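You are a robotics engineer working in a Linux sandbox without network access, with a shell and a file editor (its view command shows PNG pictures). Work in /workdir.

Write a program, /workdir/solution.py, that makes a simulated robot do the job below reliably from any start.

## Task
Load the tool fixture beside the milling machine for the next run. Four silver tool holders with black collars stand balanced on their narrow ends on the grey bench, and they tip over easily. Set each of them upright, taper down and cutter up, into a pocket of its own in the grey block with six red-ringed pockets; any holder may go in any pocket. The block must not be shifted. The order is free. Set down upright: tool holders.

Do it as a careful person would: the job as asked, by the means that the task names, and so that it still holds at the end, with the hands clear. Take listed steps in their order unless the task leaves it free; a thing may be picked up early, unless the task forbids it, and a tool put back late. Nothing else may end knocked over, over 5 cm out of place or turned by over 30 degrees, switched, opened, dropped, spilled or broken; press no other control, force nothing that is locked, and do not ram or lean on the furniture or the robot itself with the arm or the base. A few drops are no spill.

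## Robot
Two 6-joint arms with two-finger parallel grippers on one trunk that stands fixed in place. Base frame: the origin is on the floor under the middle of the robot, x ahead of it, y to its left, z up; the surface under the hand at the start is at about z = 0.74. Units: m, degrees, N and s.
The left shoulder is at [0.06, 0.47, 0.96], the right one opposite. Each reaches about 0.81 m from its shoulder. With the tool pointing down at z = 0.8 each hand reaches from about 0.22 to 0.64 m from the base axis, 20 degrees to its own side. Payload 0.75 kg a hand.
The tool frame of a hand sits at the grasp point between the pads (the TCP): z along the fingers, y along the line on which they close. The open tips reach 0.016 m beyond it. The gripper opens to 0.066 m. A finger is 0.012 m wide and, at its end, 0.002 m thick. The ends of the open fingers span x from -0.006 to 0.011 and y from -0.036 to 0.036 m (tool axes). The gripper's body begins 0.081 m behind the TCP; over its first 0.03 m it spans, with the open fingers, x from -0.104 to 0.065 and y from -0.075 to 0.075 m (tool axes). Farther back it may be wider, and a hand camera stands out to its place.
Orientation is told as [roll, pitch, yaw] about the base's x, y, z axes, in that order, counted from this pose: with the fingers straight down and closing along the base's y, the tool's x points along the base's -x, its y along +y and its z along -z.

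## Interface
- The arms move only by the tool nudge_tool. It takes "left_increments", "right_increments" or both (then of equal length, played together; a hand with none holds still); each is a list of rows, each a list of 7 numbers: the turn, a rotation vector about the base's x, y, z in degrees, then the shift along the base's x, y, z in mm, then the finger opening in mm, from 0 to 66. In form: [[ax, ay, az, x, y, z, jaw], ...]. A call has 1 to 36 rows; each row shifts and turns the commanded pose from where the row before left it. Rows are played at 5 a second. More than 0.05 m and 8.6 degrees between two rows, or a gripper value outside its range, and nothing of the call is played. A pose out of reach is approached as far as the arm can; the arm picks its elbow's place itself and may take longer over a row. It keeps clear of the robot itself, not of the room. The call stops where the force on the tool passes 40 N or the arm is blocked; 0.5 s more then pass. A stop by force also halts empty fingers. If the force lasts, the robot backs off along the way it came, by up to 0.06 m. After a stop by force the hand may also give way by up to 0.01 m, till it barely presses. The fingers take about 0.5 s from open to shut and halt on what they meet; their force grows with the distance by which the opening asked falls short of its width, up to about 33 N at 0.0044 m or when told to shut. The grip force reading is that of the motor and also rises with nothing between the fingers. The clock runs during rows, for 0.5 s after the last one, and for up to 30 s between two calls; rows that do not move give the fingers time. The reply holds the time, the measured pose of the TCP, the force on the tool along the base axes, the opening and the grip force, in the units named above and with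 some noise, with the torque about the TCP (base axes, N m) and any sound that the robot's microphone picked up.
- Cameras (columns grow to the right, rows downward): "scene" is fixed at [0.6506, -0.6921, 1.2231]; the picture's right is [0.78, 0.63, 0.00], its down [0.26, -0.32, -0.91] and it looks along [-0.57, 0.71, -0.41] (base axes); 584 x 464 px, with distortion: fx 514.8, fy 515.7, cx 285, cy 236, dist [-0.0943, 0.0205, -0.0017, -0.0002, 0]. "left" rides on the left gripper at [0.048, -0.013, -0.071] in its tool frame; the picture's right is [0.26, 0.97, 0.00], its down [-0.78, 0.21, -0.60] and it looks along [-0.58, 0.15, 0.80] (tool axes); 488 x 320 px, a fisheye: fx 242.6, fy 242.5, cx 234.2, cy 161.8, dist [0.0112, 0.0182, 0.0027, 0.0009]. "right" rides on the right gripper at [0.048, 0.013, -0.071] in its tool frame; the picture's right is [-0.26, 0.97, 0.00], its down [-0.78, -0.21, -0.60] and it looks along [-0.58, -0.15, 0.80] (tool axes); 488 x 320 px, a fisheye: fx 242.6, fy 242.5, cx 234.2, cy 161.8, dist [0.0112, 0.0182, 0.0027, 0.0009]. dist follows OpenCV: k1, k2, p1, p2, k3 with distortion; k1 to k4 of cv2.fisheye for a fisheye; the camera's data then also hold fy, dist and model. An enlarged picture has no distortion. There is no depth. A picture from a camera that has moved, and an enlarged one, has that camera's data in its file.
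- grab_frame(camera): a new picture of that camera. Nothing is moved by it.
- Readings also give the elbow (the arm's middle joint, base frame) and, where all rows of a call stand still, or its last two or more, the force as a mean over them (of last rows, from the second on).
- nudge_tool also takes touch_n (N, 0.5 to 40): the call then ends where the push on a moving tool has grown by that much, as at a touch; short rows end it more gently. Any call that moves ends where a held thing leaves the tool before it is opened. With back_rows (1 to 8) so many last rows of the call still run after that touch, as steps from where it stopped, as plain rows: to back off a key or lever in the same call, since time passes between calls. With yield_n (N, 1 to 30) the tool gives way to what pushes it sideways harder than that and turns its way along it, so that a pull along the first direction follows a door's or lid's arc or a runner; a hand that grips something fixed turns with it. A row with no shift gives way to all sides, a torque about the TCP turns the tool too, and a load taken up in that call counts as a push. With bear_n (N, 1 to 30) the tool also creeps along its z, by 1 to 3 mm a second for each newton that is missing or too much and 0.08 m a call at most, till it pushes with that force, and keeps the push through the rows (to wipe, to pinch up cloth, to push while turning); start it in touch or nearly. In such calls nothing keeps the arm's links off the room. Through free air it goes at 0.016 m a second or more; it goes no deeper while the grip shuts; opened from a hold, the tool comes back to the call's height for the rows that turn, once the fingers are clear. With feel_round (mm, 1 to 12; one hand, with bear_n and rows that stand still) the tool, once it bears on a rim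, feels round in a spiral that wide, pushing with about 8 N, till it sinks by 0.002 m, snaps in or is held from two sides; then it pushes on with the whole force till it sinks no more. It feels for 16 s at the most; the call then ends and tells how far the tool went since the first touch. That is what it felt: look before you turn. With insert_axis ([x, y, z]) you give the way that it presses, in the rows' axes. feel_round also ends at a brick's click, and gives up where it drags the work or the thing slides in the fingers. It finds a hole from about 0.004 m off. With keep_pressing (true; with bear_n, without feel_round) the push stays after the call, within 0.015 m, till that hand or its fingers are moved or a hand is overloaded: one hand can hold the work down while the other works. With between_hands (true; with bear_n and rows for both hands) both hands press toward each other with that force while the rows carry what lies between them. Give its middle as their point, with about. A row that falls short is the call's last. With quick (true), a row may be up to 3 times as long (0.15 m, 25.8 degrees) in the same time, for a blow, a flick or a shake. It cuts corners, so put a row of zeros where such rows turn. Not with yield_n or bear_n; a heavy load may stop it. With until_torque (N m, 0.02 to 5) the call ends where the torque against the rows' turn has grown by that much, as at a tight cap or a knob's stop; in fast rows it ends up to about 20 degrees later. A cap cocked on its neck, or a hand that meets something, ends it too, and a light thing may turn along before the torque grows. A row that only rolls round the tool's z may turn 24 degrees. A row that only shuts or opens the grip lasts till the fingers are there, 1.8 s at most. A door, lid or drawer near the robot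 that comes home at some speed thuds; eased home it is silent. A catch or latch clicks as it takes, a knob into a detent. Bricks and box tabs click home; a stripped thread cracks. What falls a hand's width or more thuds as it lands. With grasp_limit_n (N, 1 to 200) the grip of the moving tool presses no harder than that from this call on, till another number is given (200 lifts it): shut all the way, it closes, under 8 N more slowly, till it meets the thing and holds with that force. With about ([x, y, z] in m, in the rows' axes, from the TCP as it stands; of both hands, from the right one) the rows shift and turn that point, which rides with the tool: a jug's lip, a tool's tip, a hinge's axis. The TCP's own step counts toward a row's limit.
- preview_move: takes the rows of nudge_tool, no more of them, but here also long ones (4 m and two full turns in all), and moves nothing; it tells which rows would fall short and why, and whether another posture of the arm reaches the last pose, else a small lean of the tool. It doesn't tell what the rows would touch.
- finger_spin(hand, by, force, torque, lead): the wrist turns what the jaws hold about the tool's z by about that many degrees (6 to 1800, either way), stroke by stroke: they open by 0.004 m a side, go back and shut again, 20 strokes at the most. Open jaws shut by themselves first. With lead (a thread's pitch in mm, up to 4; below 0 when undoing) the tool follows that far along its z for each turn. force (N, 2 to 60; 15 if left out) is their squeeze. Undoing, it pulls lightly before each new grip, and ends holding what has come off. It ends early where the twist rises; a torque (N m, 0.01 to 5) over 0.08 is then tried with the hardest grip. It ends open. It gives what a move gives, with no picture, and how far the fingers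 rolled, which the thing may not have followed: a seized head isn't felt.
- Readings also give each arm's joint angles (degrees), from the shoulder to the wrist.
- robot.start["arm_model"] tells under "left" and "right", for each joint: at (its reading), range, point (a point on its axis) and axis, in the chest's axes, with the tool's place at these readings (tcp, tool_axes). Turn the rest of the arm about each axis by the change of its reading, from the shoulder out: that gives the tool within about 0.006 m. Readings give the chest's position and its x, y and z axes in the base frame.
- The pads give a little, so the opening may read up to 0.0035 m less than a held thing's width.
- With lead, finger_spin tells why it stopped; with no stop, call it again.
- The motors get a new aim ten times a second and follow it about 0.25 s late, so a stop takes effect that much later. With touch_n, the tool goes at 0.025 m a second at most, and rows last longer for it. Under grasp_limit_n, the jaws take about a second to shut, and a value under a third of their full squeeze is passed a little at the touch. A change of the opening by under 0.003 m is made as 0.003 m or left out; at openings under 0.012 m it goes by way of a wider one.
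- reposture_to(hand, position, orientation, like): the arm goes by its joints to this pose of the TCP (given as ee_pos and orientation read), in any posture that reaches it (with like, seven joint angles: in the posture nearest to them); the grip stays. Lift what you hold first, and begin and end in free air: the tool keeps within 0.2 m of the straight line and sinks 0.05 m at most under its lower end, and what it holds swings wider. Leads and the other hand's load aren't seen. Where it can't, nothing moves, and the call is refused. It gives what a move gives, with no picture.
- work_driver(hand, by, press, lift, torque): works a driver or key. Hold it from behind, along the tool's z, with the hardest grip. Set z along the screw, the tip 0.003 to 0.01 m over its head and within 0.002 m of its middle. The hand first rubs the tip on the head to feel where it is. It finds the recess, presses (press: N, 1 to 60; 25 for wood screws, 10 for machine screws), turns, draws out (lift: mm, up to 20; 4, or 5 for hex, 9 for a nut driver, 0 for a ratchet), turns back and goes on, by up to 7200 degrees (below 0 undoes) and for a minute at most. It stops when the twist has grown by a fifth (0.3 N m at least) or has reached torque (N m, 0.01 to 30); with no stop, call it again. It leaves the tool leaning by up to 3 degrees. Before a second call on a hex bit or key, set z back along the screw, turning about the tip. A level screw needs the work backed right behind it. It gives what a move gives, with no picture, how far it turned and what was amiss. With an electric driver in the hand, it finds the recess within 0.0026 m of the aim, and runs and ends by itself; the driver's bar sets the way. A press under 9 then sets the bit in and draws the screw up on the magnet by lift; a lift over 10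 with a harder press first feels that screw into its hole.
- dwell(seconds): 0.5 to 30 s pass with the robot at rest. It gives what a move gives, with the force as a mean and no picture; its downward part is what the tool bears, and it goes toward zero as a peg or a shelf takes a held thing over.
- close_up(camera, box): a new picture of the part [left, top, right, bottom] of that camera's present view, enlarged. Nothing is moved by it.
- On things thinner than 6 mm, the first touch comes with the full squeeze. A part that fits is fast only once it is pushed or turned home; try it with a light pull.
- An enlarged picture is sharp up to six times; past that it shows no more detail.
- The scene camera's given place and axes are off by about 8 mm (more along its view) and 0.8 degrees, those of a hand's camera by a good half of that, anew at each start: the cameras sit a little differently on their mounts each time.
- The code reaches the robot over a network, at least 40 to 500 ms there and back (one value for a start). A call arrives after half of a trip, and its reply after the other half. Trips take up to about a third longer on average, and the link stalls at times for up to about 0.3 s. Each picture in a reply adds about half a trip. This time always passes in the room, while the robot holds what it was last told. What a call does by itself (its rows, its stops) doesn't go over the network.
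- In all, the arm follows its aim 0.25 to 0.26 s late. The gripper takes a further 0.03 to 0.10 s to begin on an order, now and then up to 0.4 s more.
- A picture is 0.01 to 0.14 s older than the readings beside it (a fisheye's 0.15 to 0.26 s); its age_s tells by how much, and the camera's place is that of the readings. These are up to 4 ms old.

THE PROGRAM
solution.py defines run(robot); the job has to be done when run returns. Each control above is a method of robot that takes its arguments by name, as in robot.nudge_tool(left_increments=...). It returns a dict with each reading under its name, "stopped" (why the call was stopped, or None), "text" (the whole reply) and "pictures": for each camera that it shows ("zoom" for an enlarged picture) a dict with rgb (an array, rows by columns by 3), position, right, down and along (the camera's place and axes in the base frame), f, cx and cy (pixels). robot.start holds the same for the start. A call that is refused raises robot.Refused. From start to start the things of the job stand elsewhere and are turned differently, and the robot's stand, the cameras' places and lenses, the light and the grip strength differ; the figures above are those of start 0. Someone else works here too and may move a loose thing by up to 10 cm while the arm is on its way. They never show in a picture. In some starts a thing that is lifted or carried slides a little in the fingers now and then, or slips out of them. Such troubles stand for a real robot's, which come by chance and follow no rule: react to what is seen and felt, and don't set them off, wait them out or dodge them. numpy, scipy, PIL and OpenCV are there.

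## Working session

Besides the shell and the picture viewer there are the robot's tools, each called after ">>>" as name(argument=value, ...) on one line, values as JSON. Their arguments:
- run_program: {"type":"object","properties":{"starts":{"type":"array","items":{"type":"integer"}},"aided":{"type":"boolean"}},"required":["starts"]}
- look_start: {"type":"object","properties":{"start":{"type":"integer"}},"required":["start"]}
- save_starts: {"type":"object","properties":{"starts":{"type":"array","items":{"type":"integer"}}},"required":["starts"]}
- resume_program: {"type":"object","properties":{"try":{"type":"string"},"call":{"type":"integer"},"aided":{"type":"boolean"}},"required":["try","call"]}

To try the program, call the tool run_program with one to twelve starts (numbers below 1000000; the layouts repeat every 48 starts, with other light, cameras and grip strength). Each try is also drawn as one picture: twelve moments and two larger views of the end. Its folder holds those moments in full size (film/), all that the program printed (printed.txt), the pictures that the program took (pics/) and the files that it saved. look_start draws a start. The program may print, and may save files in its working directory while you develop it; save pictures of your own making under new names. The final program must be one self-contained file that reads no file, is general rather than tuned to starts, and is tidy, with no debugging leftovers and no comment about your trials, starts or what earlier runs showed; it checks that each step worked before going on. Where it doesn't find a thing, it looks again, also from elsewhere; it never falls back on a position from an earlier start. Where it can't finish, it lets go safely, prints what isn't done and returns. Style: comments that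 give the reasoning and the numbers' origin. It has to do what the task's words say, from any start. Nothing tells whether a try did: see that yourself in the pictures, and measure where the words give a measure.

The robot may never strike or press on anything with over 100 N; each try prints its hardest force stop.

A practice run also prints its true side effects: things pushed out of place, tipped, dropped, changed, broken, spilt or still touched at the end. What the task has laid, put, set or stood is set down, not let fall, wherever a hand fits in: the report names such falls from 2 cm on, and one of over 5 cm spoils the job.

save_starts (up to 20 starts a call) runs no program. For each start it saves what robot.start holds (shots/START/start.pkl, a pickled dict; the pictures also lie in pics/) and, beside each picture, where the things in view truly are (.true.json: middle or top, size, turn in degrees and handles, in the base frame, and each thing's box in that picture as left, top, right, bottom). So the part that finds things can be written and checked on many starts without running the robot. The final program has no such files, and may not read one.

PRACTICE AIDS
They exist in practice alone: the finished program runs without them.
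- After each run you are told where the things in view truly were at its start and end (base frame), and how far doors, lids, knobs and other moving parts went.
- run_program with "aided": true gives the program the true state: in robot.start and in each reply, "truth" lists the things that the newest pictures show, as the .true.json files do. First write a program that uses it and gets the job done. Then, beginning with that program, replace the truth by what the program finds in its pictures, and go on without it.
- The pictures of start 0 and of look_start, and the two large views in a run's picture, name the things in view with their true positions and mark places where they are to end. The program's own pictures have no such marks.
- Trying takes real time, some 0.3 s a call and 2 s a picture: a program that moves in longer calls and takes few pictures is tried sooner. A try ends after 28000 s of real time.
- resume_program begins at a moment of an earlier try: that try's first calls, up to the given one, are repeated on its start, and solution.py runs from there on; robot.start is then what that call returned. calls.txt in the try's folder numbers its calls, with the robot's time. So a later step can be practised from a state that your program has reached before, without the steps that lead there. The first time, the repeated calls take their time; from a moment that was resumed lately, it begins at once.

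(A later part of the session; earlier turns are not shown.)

```bash
cd /workdir/dev; wc -l src/*; cat src/a_base.py src/b_vision.py
```

```text
  149 src/a_base.py
  252 src/b_vision.py
   58 src/c_filter.py
  199 src/d_arm.py
  336 src/e_world.py
  354 src/f_plan.py
  326 src/g_job.py
 1674 total
"""Sets four tool holders upright into the pockets of the rack.

Seeing: the known outlines of the rack, the holders and the fingers are fitted
to the edges in the pictures. One Kalman filter turns these fits into the places
of the things and the errors of the cameras and of the arms' joint readings.

Planning: an arm reaches far pockets only with its tool tilted outward, so a
search picks the order, the arm, the tilt and the pockets that leave most room.

Moving: the hand is steered by the filter's pose, with the joints' friction made
up for. Every grasp, lift and seating is checked before the next step.

Units: m, radians and N; a pose is a 4 x 4 matrix.
"""
import collections
import contextlib
import functools
import heapq
import itertools

import cv2
import numpy as np
from scipy.spatial import ConvexHull
from scipy.spatial.transform import Rotation

MM, DEG = 0.001, np.pi / 180
UP = np.array([0.0, 0.0, 1.0])
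BENCH = 0.74                              # given with the task
WORK_AREA = ((0.13, 0.68), (-0.62, 0.5))  # x and y of the bench that the arms reach
HOLDER_COUNT = 4

# The rack, measured in enlarged pictures: 2 x 3 rings that touch each other,
# flush with its top. Its frame lies in the middle of the rings' upper faces.
RACK_HEIGHT, RACK_HALF = 70 * MM, np.array([100, 110]) * MM
RING_OUTER, RING_INNER, RING_DEPTH = 34.9 * MM, 17 * MM, 22 * MM
POCKETS = np.array([[x, y, 0] for x in (-35, 35) for y in (-70, 0, 70)]) * MM

# A holder, measured likewise, as (height, radius): pull stud, taper, flange, black
# neck, black nut, and the thickest cutter. Its frame lies in the middle of the nut.
PROFILE = np.array([
    (-119, 5.5), (-113, 5.5), (-109, 3.5), (-99.6, 3.5), (-99.5, 8.8), (-53.1, 15.9), (-53, 23),
    (-35, 23), (-34.9, 13), (-9.1, 13), (-9, 16), (9, 16), (13, 5), (43, 5)]) * MM
FOOT, FLANGE_UNDERSIDE, FLANGE, NUT, CUTTER = np.array([-119, -53, -42, 0, 38]) * MM
WIDTH = {FLANGE: 46 * MM, NUT: 32 * MM, CUTTER: 10 * MM}
# Balls (height, radius) that cover a holder, for clearances and lines of sight.
BALLS = np.array([(-113, 7), (-97, 10), (-79, 13), (-63, 16), (-44, 24), (-21, 15), (0, 18),
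                  (19, 7), (29, 7), (39, 7)]) * MM
JAW_OPEN = 66 * MM


# ---------------------------------------------------------------- geometry

def unit(v):
    return v / np.maximum(np.linalg.norm(v, axis=-1, keepdims=True), 1e-12)


def spin(axis, angle):
    """Rotation matrices about the x, y or z axis (0, 1, 2)."""
    turn = np.zeros(np.shape(angle) + (3, 3))
    i, j = (axis + 1) % 3, (axis + 2) % 3
    turn[..., axis, axis] = 1
    turn[..., i, i] = turn[..., j, j] = np.cos(angle)
    turn[..., j, i] = np.sin(angle)
    turn[..., i, j] = -turn[..., j, i]
    return turn


def pose(turn=np.eye(3), place=(0, 0, 0)):
    out = np.zeros(np.broadcast_shapes(np.shape(turn)[:-2], np.shape(place)[:-1]) + (4, 4))
    out[..., :3, :3], out[..., :3, 3], out[..., 3, 3] = turn, place, 1
    return out


def shift(place):
    return pose(place=place)


def inverse(frame):
    return np.linalg.inv(frame)


def apply(frame, points):
    """Points (n x 3) carried by one pose or by a stack of poses."""
    return points @ np.swapaxes(frame[..., :3, :3], -1, -2) + frame[..., None, :3, 3]


def from_vector(v):
    """The pose for six numbers: a shift and a rotation vector."""
    return pose(Rotation.from_rotvec(v[..., 3:]).as_matrix(), v[..., :3])


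def to_vector(frame):
    turn = Rotation.from_matrix(frame[..., :3, :3]).as_rotvec()
    return np.concatenate([frame[..., :3, 3], turn], -1)


def on_axis(frame, heights):
    """The points at these heights on a frame's z axis."""
    return apply(frame, np.outer(heights, UP))


def lean(frame):
    """The angle between a frame's z axis and the vertical."""
    return np.arccos(np.clip(frame[..., 2, 2], -1, 1))


def wrap(angle):
    return (angle + np.pi) % (2 * np.pi) - np.pi


class Solid:
    """A convex body, given by its corners in mm."""

    def __init__(self, corners):
        self.corners = np.array(list(corners), float) * MM
        faces = np.unique(ConvexHull(self.corners).equations.round(7), axis=0)
        self.normals, self.offsets = faces[:, :3], faces[:, 3]

    def distance(self, points):
        """Exact before a face, too small (so on the safe side) near an edge."""
        return (points @ self.normals.T + self.offsets).max(-1)

    def hides(self, eye, points):
        start = self.normals @ eye + self.offsets
        rate = (points - eye) @ self.normals.T
        crossing = -start / np.where(rate == 0, 1e-12, rate)
        enters = np.where(rate < 0, crossing, 0).max(-1)
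        leaves = np.where(rate >= 0, crossing, 1).min(-1)
        return (enters > 0) & (enters < np.minimum(leaves, 1))


def box(xs, ys, zs):
    return Solid(itertools.product(xs, ys, zs))


@functools.lru_cache(maxsize=None)
def gripper_solids(opening_mm):
    """The gripper in its tool frame, from the task's figures and from pictures."""
    solids = [box((-25, 28), (-75, 75), (-112, -70)),      # rails
              box((-35, 35), (-35, 35), (-225, -110)),     # motor and wrist
              box((-120, -30), (-25, 25), (-150, -95)),    # bracket on its back
              box((32, 66), (-32, 32), (-95, -56))]        # hand camera
    for side in (-1, 1):
        pad = side * (opening_mm / 2 + np.array([0, 3, 5, 26, 42]))
        solids.append(Solid([*itertools.product((-2, 10), pad[:2], [16]),
                             *itertools.product((-22, 22), pad[2:4], [-40])]))
        solids.append(box((-28, 31), pad[[1, 4]], (-72, -36)))
    return solids


# ---------------------------------------------------------------- pictures

class Picture:
    """One picture, its lens, and the pose that the robot gives for its camera."""

    def __init__(self, camera, data):
        self.camera = camera
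        self.rgb = np.asarray(data["rgb"], np.float32)
        axes = np.array([data["right"], data["down"], data["along"]]).T
        self.given_pose = pose(Rotation.from_matrix(axes).as_matrix(), data["position"])
        self.focal = np.array([data["f"], data.get("fy", data["f"])])
        self.centre = np.array([data["cx"], data["cy"]])
        self.model, self.dist = data.get("model"), data.get("dist")
        self.size = np.array(self.rgb.shape[1::-1])

    def project(self, points):
        """Pixels of points given in the camera's frame."""
        k = self.dist
        if self.model == "fisheye":
            off = np.linalg.norm(points[..., :2], axis=-1, keepdims=True) + 1e-12
            angle = np.arctan2(off, points[..., 2:])
            gain = np.polyval([*k[3::-1], 1], angle * angle)
            return points[..., :2] * (angle * gain / off) * self.focal + self.centre
        flat = points[..., :2] / np.maximum(points[..., 2:], 1e-4)
        if k is not None:
            x, y = flat[..., 0], flat[..., 1]
            r2 = np.minimum(x * x + y * y, 1)  # the polynomial holds within the view only
            gain = 1 + r2 * (k[0] + r2 * (k[1] + r2 * k[4]))
            gain = gain + 2 * (k[2] * y + k[3] * x) * (r2 < 1)
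            flat = np.stack([x * gain + k[3] * r2, y * gain + k[2] * r2], -1)
        return flat * self.focal + self.centre

    def contains(self, pixels, border=4):
        return ((pixels > border) & (pixels < self.size - 1 - border)).all(-1)

    def darkness(self):
        """Minus the log of the brightness: its differences don't depend on the light."""
        return -np.log(cv2.GaussianBlur(self.rgb.mean(-1), (0, 0), 0.6) + 10)

    def redness(self):
        """The log of the brightness of what is red, and lowest on all else: the rings'
        lit faces stand out in it from their own walls as well as from the grey."""
        red, green, blue = np.moveaxis(cv2.GaussianBlur(self.rgb, (0, 0), 0.6), -1, 0)
        excess = red - green - 2 * np.maximum(green - blue, 0)  # orange doesn't count
        return np.log(np.clip((excess - 3) / (0.15 * red + 1) - 0.4, 0, 1) * self.rgb.mean(-1) + 40)


def sample(image, pixels):
    """Values of an image at a two-dimensional array of pixels; NaN outside it."""
    pixels = np.clip(pixels, -9, 9999).astype(np.float32)
    return np.concatenate([  # remap takes at most 32767 rows at a time
        cv2.remap(image, pixels[i:i + 30000], None, cv2.INTER_LINEAR,
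                  borderMode=cv2.BORDER_CONSTANT, borderValue=(np.nan,) * 3)
        for i in range(0, len(pixels), 30000)] or [pixels[..., 0]])


# ---------------------------------------------------------------- outlines
# An outline is an array with a row per edge point: its place, the edge's
# direction, a step across the edge to the outside, and 1 where the inside is
# known to be the darker (or redder) side, else 0.

def outline_rows(points, along, outward, signed):
    return np.column_stack([*np.broadcast_arrays(points, along, outward),
                            np.full(len(points), float(signed))])


def step_across(rows, eye, length):
    """Makes the outward steps square to the line of sight, and this long."""
    across = unit(np.cross(rows[:, 3:6], rows[:, :3] - eye))
    rows[:, 6:9] = length * across * np.sign((across * rows[:, 6:9]).sum(-1, keepdims=True))
    return rows


def circle(count, start=0.0):
    return spin(2, start + np.arange(count) * 2 * np.pi / count)[:, :, 0]


def rack_outline(eye):
    out = circle(24, 7.5 * DEG)
    rows = np.concatenate([
        outline_rows(middle + out * radius, np.cross(UP, out), out * step, True)
        for middle in POCKETS for radius, step in ((RING_OUTER, 6 * MM), (RING_INNER, -8 * MM))])
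    # No edge shows where two rings touch.
    second = np.sort(np.linalg.norm(rows[:, None, :3] - POCKETS, axis=-1))[:, 1]
    return rows[second > RING_OUTER + 6 * MM]


def holder_outline(eye):
    """The rims and the side lines of a holder that can be seen from the eye."""
    bearing, away = np.arctan2(eye[1], eye[0]), np.hypot(eye[0], eye[1])
    parts = []
    # Rims: height, radius, and which way along the axis is outside.
    for height, radius, face in ((9, 16, 1), (-9, 16, -1), (-34.8, 13, -1), (-35, 23, 1),
                                 (-41, 23, 1), (-47, 23, 1), (-53, 23, -1), (-99.5, 8.8, -1)):
        out = circle(2 * round(radius * (1.2 if height in (9, -34.8) else 0.7)), bearing)
        points = (out * radius + UP * height) * MM
        front = ((eye - points) * out).sum(-1) > 0
        skyline = front != (face * (eye[2] - height * MM) > 0)
        rim = functools.partial(outline_rows, points, np.cross(UP, out))
        if height == 9:     # from a low angle the nut's cone rises over its far rim
            parts.append(rim(out + UP, True)[skyline & (eye[2] - height * MM > 0.4 * away)])
            parts.append(rim(UP, True)[front])
        elif height == -9:  # before the black neck the black nut shows no edge
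            parts.append(rim(out - UP, True)[skyline & (np.abs(out @ out[0]) < 0.7)])
        elif radius == 13:  # the neck's foot: black above it, the flange below
            parts.append(rim(-UP, True)[front])
        else:
            parts.append(rim(out + UP * face, False)[front | (height in (-35, -53))])
    # Side lines: their two ends, the number of points, black inside. The neck
    # bears a white label, so either of its sides may be the darker one.
    for low, high, count, black in ((-7.5, 7.5, 8, True), (-32, -11, 8, False),
                                    (-40, -36, 2, False), (-52, -48, 2, False),
                                    (-97, -57, 12, False), (-108, -101, 3, False),
                                    (-118, -114, 2, False)):
        heights = np.linspace(low, high, count) * MM
        radii = np.interp(heights, *PROFILE.T)
        slope = (radii[-1] - radii[0]) / (heights[-1] - heights[0])
        grazing = (radii[0] + slope * (eye[2] - heights[0])) / max(away, 1e-6)
        if abs(grazing) < 0.8:
            for side in (-1, 1):
                out = circle(1, bearing + side * np.arccos(grazing))
                points = out * radii[:, None] + np.outer(heights, UP)
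                parts.append(outline_rows(points, UP + slope * out, out, black))
    rows = np.concatenate(parts)
    # Walk from each point toward the eye, to drop those behind the holder itself.
    walk = rows[:, None, :3] + (unit(eye - rows[:, :3])[:, None]
                                * np.arange(2, 130, 3)[:, None] * MM)
    within = np.interp(walk[..., 2], *PROFILE.T, left=0, right=0) - 0.2 * MM
    behind = (np.hypot(walk[..., 0], walk[..., 1]) < within).any(-1)
    return step_across(rows[~behind], eye, 2.5 * MM)


def finger_outline(eye):
    """The ends of the open fingers (tool frame), as measured in hand pictures."""
    parts = []
    for side in (-1, 1):
        for start, end, count, outward in (
                ((7.5, 0, 14.5), (0.6, 0, 14.5), 6, (0, -1, 0)),          # tip
                ((-1.5, 0.2, 12.5), (-14.9, 3.8, -25.5), 14, (0, -1, 0)),  # far side of the pad
                ((9.2, 2.6, 13), (15.1, 14.4, -15.5), 14, (1, 0, 1))):     # back
            mirror = np.array([1, side, 1])
            points = (np.linspace(start, end, count) * MM + [0, JAW_OPEN / 2, 0]) * mirror
            parts.append(outline_rows(points, unit(points[-1] - points[0]), outward * mirror, True))
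    return step_across(np.concatenate(parts), eye, 1.5 * MM)


# ---------------------------------------------------------------- matching

def contrast(picture, rows, frames, red):
    """How well an outline's edges show (at most 1), for poses in the camera's frame."""
    image = picture.redness if red else picture.darkness
    deep, close, outer = (
        sample(image, picture.project(apply(frames, rows[:, :3] + way * rows[:, 6:9])))
        for way in (-1, -0.35, 1))
    signed = rows[:, 9] > 0
    inner = np.where(signed, np.maximum(deep, close), close)  # a label leaves little black
    # A step of a third in brightness is a full edge. Edges of either sign are
    # common in clutter and count for half at the most.
    step = np.clip(np.nan_to_num(inner - outer) * 3, -1, 1)
    return np.where(signed, step, np.minimum(np.abs(step), 0.5)).sum(-1) / np.where(signed, 1, 0.5).sum()


def find_edges(picture, rows, frame, red, reach):
    """Seeks an edge within reach (pixels) across each point of an outline.

    Returns where it lies, its normal, and whether there is one."""
    here, ahead, outside = (picture.project(apply(frame, rows[:, :3] + step))
                            for step in (0, rows[:, 3:6] * 1e-4, rows[:, 6:9] * 0.05))
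    normal = unit((ahead - here)[:, ::-1] * [1, -1])
    normal *= np.sign((normal * (outside - here)).sum(-1, keepdims=True))
    offsets = np.arange(-2 * np.ceil(reach) - 3, 2 * np.ceil(reach) + 4) / 2
    line = here[:, None] + offsets[:, None] * normal[:, None]
    sideways = unit(ahead - here)[:, None]  # three lines side by side, against grain
    values = sum(sample(picture.rgb, line + k * sideways) for k in (-1, 0, 1)) / 3
    rise = np.nan_to_num(values[:, 4:] - values[:, :-4])
    level = np.nan_to_num(values).mean((1, 2))[:, None]
    strength = np.sqrt((rise ** 2).mean(-1)) / (2 + 0.03 * level)
    if red:  # of a face's edge and its wall's edge, only the former begins on the face
        redness = np.nan_to_num(sample(picture.redness, line - normal[:, None]))
        on_face = redness[:, :-4] > np.median(redness[:, 0]) - 0.2
    else:
        strength[(rows[:, 9:] > 0) & (rise.sum(-1) < 0)] *= 0.4
    before, peak, after = strength[:, :-2], strength[:, 1:-1], strength[:, 2:]
    offsets = offsets[3:-3]
    is_edge = (peak > 1) & (peak >= before) & (peak >= after) & (not red or on_face[:, 1:-1])
    merit = is_edge * np.sqrt(np.clip(peak, 0, 6)) * np.exp(-(offsets / reach) ** 2)
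    best = np.arange(len(rows)), merit.argmax(-1)
    curve = np.minimum(before[best] - 2 * peak[best] + after[best], -1e-6)
    offset = offsets[best[1]] + np.clip((before[best] - after[best]) / curve / 4, -0.25, 0.25)
    return here + offset[:, None] * normal, normal, is_edge[best]


class Thing:
    """A rack, holder or pair of fingers. Its pose is base times a small correction
    that the filter keeps, counted from the hand or the rack if it is in one."""

    def __init__(self, outline):
        self.outline, self.red = outline, outline is rack_outline
        self.base, self.arm, self.pocket = np.eye(4), None, None


class Fit:
    """A thing's pose in a camera's frame, from an expected pose and its covariance.

    contrast and share (of the outline's points that lie on an edge) tell how well
    it fits; weight and pull are the normal equations of those edges at that pose."""

    def __init__(self, picture, thing, expected, spread, visible):
        self.frame, self.rows = expected, np.zeros((0, 10))
        self.count, self.contrast, self.share = 0, 0.0, 0.0
        prior = np.linalg.inv(spread)
        pixel = np.linalg.norm(expected[:3, 3]) / picture.focal[0]  # its size at the thing
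        # Poses are drawn from the covariance, then from the scatter of the best ones,
        # and are judged by the contrast over ever shorter steps across the edges.
        chance, elite, scatter = np.random.default_rng(0), np.zeros((1, 6)), 2 * spread
        for count, width in ((1500, 1), (500, 1), (400, 0.6), (400, 0.4), (300, 0.25), (300, 0.2)):
            rows = visible(self.frame)
            if len(rows) < 15:
                return
            rows[:, 6:9] *= max(width, pixel / np.linalg.norm(rows[0, 6:9]))
            draws = chance.normal(size=(count, 6)) @ np.linalg.cholesky(scatter).T
            tries = np.vstack([elite, elite[chance.integers(len(elite), size=count)] + draws])
            merit = contrast(picture, rows, expected @ from_vector(tries), thing.red)
            elite = tries[np.argsort(0.003 * ((tries @ prior) * tries).sum(-1) - merit)[:20]]
            scatter = 0.4 * np.cov(elite.T) + 0.02 * scatter
            self.frame = expected @ from_vector(elite[0])
        for reach_mm, least in ((1.5, 2.5), (1, 2), (1, 1.5), (1, 1.5)):
            reach = max(reach_mm * MM / pixel, least)
            rows = visible(self.frame)
            if len(rows) < 15:
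                return
            edges, normal, found = find_edges(picture, rows, self.frame, thing.red, reach)
            for _ in range(3):
                nudged = self.frame @ from_vector(np.vstack([np.zeros(6), np.eye(6) * 1e-5]))
                misses = ((picture.project(apply(nudged, rows[:, :3])) - edges) * normal).sum(-1)
                miss, slope = misses[0], (misses[1:] - misses[0]) / 1e-5
                # Edges are good to half a pixel, but neighbours err alike: at most
                # 40 count as independent. Far ones are likely other things' edges.
                trust = found / (1 + (3 * miss / reach) ** 2) ** 2 * min(1, 40 / len(rows)) / 0.25
                self.weight, self.pull = (slope * trust) @ slope.T, -(slope * trust) @ miss
                offset = to_vector(inverse(expected) @ self.frame)
                step = np.linalg.solve(self.weight + prior, self.pull - prior @ offset)
                self.frame = self.frame @ from_vector(step)
                self.pull -= self.weight @ step
        self.count, self.rows = len(rows), rows
        self.share = np.mean(found & (np.abs(miss) < reach / 2))
        self.contrast = contrast(picture, rows, self.frame[None], thing.red)[0]
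        self.surprise = np.sqrt(offset @ prior @ offset)
```

```bash
cd /workdir/dev; cat src/c_filter.py src/d_arm.py
```

```text
# ---------------------------------------------------------------- estimation

def sigmas(mm, degrees):
    return np.concatenate([np.broadcast_to(mm, 3) * MM, np.broadcast_to(degrees, 3) * DEG])


class Filter:
    """An iterated Kalman filter whose state is made of named blocks of six numbers."""

    def __init__(self):
        self.blocks, self.state, self.covariance = {}, np.zeros(0), np.zeros((0, 0))

    def __getitem__(self, key):
        return self.state[self.blocks[key]]

    def reset(self, key, sigma):
        if key not in self.blocks:
            self.blocks[key] = len(self.state) + np.arange(6)
            self.state = np.pad(self.state, (0, 6))
            self.covariance = np.pad(self.covariance, (0, 6))
        block = self.blocks[key]
        self.state[block] = self.covariance[block] = self.covariance[:, block] = 0
        self.loosen(key, sigma)

    def loosen(self, key, sigma):
        self.covariance[self.blocks[key], self.blocks[key]] += np.square(sigma)

    def forget(self, key):
        keep = np.delete(np.arange(len(self.state)), self.blocks.pop(key))
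        self.state, self.covariance = self.state[keep], self.covariance[np.ix_(keep, keep)]
        self.blocks = {name: 6 * i + np.arange(6) for i, name in enumerate(self.blocks)}

    def linearise(self, predict, keys, about):
        """The predicted pose as an offset from about, and its slopes by the state."""
        columns = np.concatenate([self.blocks[key] for key in keys])
        frames = [predict()]
        for column in columns:
            self.state[column] += 1e-6
            frames.append(predict())
            self.state[column] -= 1e-6
        offsets = to_vector(inverse(about) @ np.array(frames))
        slopes = np.zeros((6, len(self.state)))
        slopes[:, columns] = (offsets[1:] - offsets[0]).T / 1e-6
        return offsets[0], slopes

    def update(self, predict, keys, fit, noise):
        """Takes in a fit, which may well leave some directions open."""
        before = self.state.copy()
        for _ in range(3):
            offset, slopes = self.linearise(predict, keys, fit.frame)
            offset = offset + slopes @ (before - self.state)
            spread = slopes @ self.covariance @ slopes.T + noise
            gain = self.covariance @ slopes.T @ np.linalg.inv(np.eye(6) + fit.weight @ spread)
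            self.state = before + gain @ (fit.pull - fit.weight @ offset)
        self.covariance -= gain @ fit.weight @ slopes @ self.covariance
        self.covariance = (self.covariance + self.covariance.T) / 2


# ---------------------------------------------------------------- arms

class Trouble(Exception):
    """A step didn't work."""


class Arm:
    """One arm. Its six angles are: the bearing of its plane, the rise of the upper
    arm, the bend of the elbow, and the roll, bend and roll of the wrist."""

    TOOL_AXES = spin(1, 90 * DEG)  # the tool's z lies along the last link
    # arm_model's ranges in these terms, less a margin. The elbow keeps from full
    # stretch and the wrist from straight, where small steps need wide swings.
    LOWEST = np.array([-150, 12, 28, -135, 14, -160]) * DEG
    HIGHEST = np.array([150, 135, 150, 135, 120, 160]) * DEG

    def __init__(self, robot, side, estimate):
        self.robot, self.side, self.estimate = robot, side, estimate
        start, model = robot.start, robot.start["arm_model"][side]
        points = np.array([model["point"][i] for i in (1, 3, 5)] + [model["tcp"]])
        self.lengths = np.linalg.norm(np.diff(points, axis=0), axis=1)
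        self.shoulder = points[0] + np.round(start["chest position"], 3)
        self.read(start)
        self.camera_mount = inverse(self.forward(self.angles)) @ Picture(
            side, start["pictures"][side]).given_pose
        self.jaw, self.load = JAW_OPEN, 0.0
        self.start_afresh()
        self.fingers = Thing(finger_outline)
        self.fingers.arm = self
        estimate.reset(self.fingers, np.zeros(6))

    def forward(self, angles):
        q = np.moveaxis(angles, -1, 0)
        upper = spin(2, q[0]) @ spin(1, -q[1])
        fore = upper @ spin(1, q[2])
        hand = fore @ spin(0, q[3]) @ spin(1, q[4]) @ spin(0, q[5])
        reach = sum(length * link[..., 0] for length, link in zip(self.lengths, (upper, fore, hand)))
        return pose(hand @ self.TOOL_AXES, self.shoulder + reach)

    def backward(self, tool):
        """The angles for tool poses; out of reach, the elbow comes out straight."""
        upper, fore, hand = self.lengths
        wrist = tool[..., :3, 3] - hand * tool[..., :3, 2] - self.shoulder
        span = np.linalg.norm(wrist, axis=-1)
        bearing = np.arctan2(wrist[..., 1], wrist[..., 0])
        bend = np.arccos(np.clip((span ** 2 - upper ** 2 - fore ** 2) / (2 * upper * fore), -1, 1))
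        rise = np.arcsin(wrist[..., 2] / span) + np.arctan2(fore * np.sin(bend),
                                                            upper + fore * np.cos(bend))
        rest = spin(1, rise - bend) @ spin(2, -bearing) @ tool[..., :3, :3] @ self.TOOL_AXES.T
        return np.stack([bearing, rise, bend, np.arctan2(rest[..., 1, 0], -rest[..., 2, 0]),
                         np.arccos(np.clip(rest[..., 0, 0], -1, 1)),
                         np.arctan2(rest[..., 0, 1], rest[..., 0, 2])], -1)

    def offsets(self):
        return self.estimate[self.side, "joints"] + self.load * self.estimate[self.side, "sag"]

    def tool(self):
        """Where the tool truly is."""
        return self.forward(self.angles + self.offsets())

    def gripped(self):
        """The part of a holder on which the fingers have closed, told by its width."""
        return min(WIDTH, key=lambda part: abs(WIDTH[part] - self.opening))

    def link_balls(self):
        """Balls (x, y, z, radius) that cover the upper arm and the forearm."""
        upper = spin(2, self.angles[0]) @ spin(1, -self.angles[1])
        elbow = self.shoulder + self.lengths[0] * upper[:, 0]
        wrist = on_axis(self.tool(), [-self.lengths[2]])[0]
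        middles = np.vstack([np.linspace(self.shoulder, elbow, 7), np.linspace(elbow, wrist, 7)[1:]])
        return np.column_stack([middles, np.full(len(middles), 0.05)])

    def margin(self, tools, loaded=False):
        """How far (as an angle) the arm stays within its limits at these poses."""
        angles = self.backward(tools) - self.offsets()
        margins = [np.minimum(angles - self.LOWEST, self.HIGHEST - angles).min(-1)]
        if loaded or self.load:
            # Measured with a holder in hand: the shoulder stalls once the middle of the hand
            # is 0.6 m out, and friction reads as 40 N if the elbow bends under 35 degrees.
            lever = tools[..., :2, 3] - tools[..., :2, 2] * self.lengths[2] / 2 - self.shoulder[:2]
            margins += [6 * (0.588 - np.linalg.norm(lever, axis=-1)), angles[..., 2] - 36 * DEG]
        return np.min(margins, axis=0)

    def read(self, reply):
        turn = Rotation.from_euler("xyz", reply[self.side + "_orientation"], degrees=True)
        self.angles = self.backward(pose(turn.as_matrix() @ spin(1, np.pi),
                                         reply[self.side + "_ee_pos"]))
        self.opening = reply[self.side + "_gripper_width"]
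        self.force = np.array(reply[self.side + "_wrist_force"])

    def start_afresh(self):
        """Counts the aims from the present pose, under which the arm has already sunk."""
        self.aim = self.angles.copy()
        self.lag = np.concatenate([sigmas((0, 0, -5), (0, 0.6, 0)),
                                   np.array([0, -0.47, -0.94, 0, -0.1, 0]) * DEG, np.ones(12)])
        self.lag_covariance = np.diag(np.concatenate([
            sigmas(2, (1, 0.3, 0.2)), np.full(6, 0.2 * DEG), np.full(12, 0.15)]) ** 2)

    def lag_terms(self, angles, way, load):
        """The matrix that turns self.lag into how far each joint trails its aim.

        The terms: an offset of the commanded pose, one of each joint, friction against
        the way a joint last moved, and its yielding to the weight of the hand and of
        a holder. Their sizes are fitted to readings; self.lag refines them."""
        heights = self.forward(angles + np.vstack([np.zeros(6), np.eye(6) * 1e-5]))[:, 2]
        slopes = (heights[1:] - heights[0]) / 1e-5
        to_tool, to_wrist = slopes[:, 3], slopes[:, 3] - self.lengths[2] * slopes[:, 2]  # levers
        friction = [0.15, 0.3, 0.26, 0.12, 0.23, 0.2] + np.abs(to_wrist) * [0, 2, 0.6, 0, 0, 0]
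        weight = to_wrist * [0, 3.9, -2.8, 0, 0, 0] + load * to_tool * [0, 1, 0.8, 4.7, 1.3, 0]
        moves = np.hstack([np.eye(6)[:, :3] @ self.forward(angles)[:3, :3], np.eye(6)[:, 3:]])
        offset = (self.backward(self.forward(angles) @ from_vector(moves * 1e-5)) - angles) / 1e-5
        return np.hstack([offset.T, np.eye(6), np.diag(way * friction * DEG), np.diag(weight * DEG)])

    def follow(self, tools, step, load=None):
        """Takes the tool through closely spaced true poses, by step (m) a row."""
        middle, edge = (self.lag_terms(self.angles, way, self.load) @ self.lag for way in (0, 1))
        way = np.clip((self.aim - self.angles - middle) / (edge - middle), -1, 1)
        self.load = self.load if load is None else load
        path = self.paced(np.vstack([self.angles, self.backward(tools) - self.offsets()]), step)
        # Each joint's aim leads it by its friction, on the side to which it moves.
        aims, run = [self.aim], np.zeros(6)
        for last, angles in zip(path, path[1:]):
            change = angles - last
            way = np.clip(way + change / (0.06 * DEG), -1, 1)
            run = np.where(run * change < 0, change, run + change)
            aim = angles + self.lag_terms(angles, way, self.load) @ self.lag
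            # These leads reach 40 mm: build them up gently, and keep to a row's limits.
            jump = to_vector(inverse(self.forward(aims[-1])) @ self.forward(aim))
            rows = int(max(np.linalg.norm(jump[:3]) / (step + 6 * MM if len(aims) == 1 else 47 * MM),
                           np.linalg.norm(jump[3:]) / (8 * DEG))) + 1
            aims.extend(np.linspace(aims[-1], aim, rows + 1)[1:])
        self.send(aims[1:] + aims[-1:], [self.jaw] * len(aims))
        self.learn_lag(way, np.abs(run) > 0.12 * DEG, np.abs(path[-1] - path[0]).max())

    def paced(self, path, step):
        """Joint angles row by row along a path, easing in and out."""
        moves = to_vector(inverse(self.forward(path[:-1])) @ self.forward(path[1:]))
        # A row turns the tool by 5 degrees at most (the limit is 8.6), a joint by 8.
        rows = np.max([np.linalg.norm(moves[:, :3], axis=1) / step,
                       np.linalg.norm(moves[:, 3:], axis=1) / (5 * DEG),
                       np.abs(np.diff(path, axis=0)).max(1) / (8 * DEG)], axis=0)
        # In a stretched arm friction alone reads as over 30 N, close to the stop at 40.
        rows *= np.interp(path[1:, 2], (40 * DEG, 70 * DEG), (2, 1))
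        rows = np.concatenate([[0], np.cumsum(rows + 1e-9)])
        speeds = np.convolve(np.ones(int(np.ceil(rows[-1]))), np.ones(3 if rows[-1] > 1 else 1))
        times = np.concatenate([[0], np.cumsum(speeds)]) / speeds.sum() * rows[-1]
        return np.stack([np.interp(times, rows, joint) for joint in path.T], -1)

    def learn_lag(self, way, moved, distance):
        """A Kalman step on how far the joints that have moved stopped from their aims."""
        self.lag_covariance[6:12, 6:12] += np.eye(6) * min(0.04 * DEG + 0.005 * distance, 0.2 * DEG) ** 2
        terms = self.lag_terms(self.angles, way, self.load)
        noise = np.diag(np.where(moved, 0.08 * DEG, 2 * DEG) ** 2)
        gain = self.lag_covariance @ terms.T @ np.linalg.inv(terms @ self.lag_covariance @ terms.T + noise)
        self.lag += gain @ (self.aim - self.angles - terms @ self.lag)
        self.lag_covariance -= gain @ terms @ self.lag_covariance
        self.lag[12:] = np.clip(self.lag[12:], 0.5, 1.5)

    def send(self, aims, jaws):
        """Plays joint aims and openings as rows, 36 to a call."""
        for first in range(0, len(aims), 36):
            chunk = np.vstack([self.aim, *aims[first:first + 36]])
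            frames = self.forward(chunk)
            turns = Rotation.from_matrix(frames[1:, :3, :3] @ frames[:-1, :3, :3].swapaxes(1, 2))
            rows = np.column_stack([turns.as_rotvec(degrees=True),
                                    np.diff(frames[:, :3, 3], axis=0) / MM,
                                    np.round(np.array(jaws[first:first + 36]) / MM, 1)])
            reply = self.robot.nudge_tool(**{self.side + "_increments": rows.tolist()})
            self.read(reply)
            self.aim, self.jaw = chunk[-1], rows[-1, 6] * MM
            if reply["stopped"]:
                self.start_afresh()
                raise Trouble(f"the {self.side} arm was stopped: {reply['stopped']}")

    def grip(self, *openings):
        """Moves the fingers through these openings, a row each, with the arm still."""
        self.send([self.aim] * len(openings), openings)

    def line(self, target, step, load=None):
        way = straight(self.tool(), target)
        if self.margin(way).min() < min(self.margin(self.tool()), 0) - 8 * DEG:
            raise Trouble(f"a straight move is out of the {self.side} arm's reach")
        self.follow(way, step, load)

    def settle(self, target, within, tries=3, point=(0, 0, 0)):
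        """Corrects the pose until a point of the tool is in place; tells what is left."""
        for left in range(tries, -1, -1):
            miss = np.linalg.norm((self.tool() - target) @ [*point, 1])
            if miss < within or not left:
                return miss
            self.line(target, 6 * MM)


def straight(start, end, count=12):
    """Poses on the straight way between two poses, without the first."""
    move = to_vector(inverse(start) @ end)
    return start @ from_vector(np.outer(np.linspace(0, 1, count + 1)[1:], move))
```

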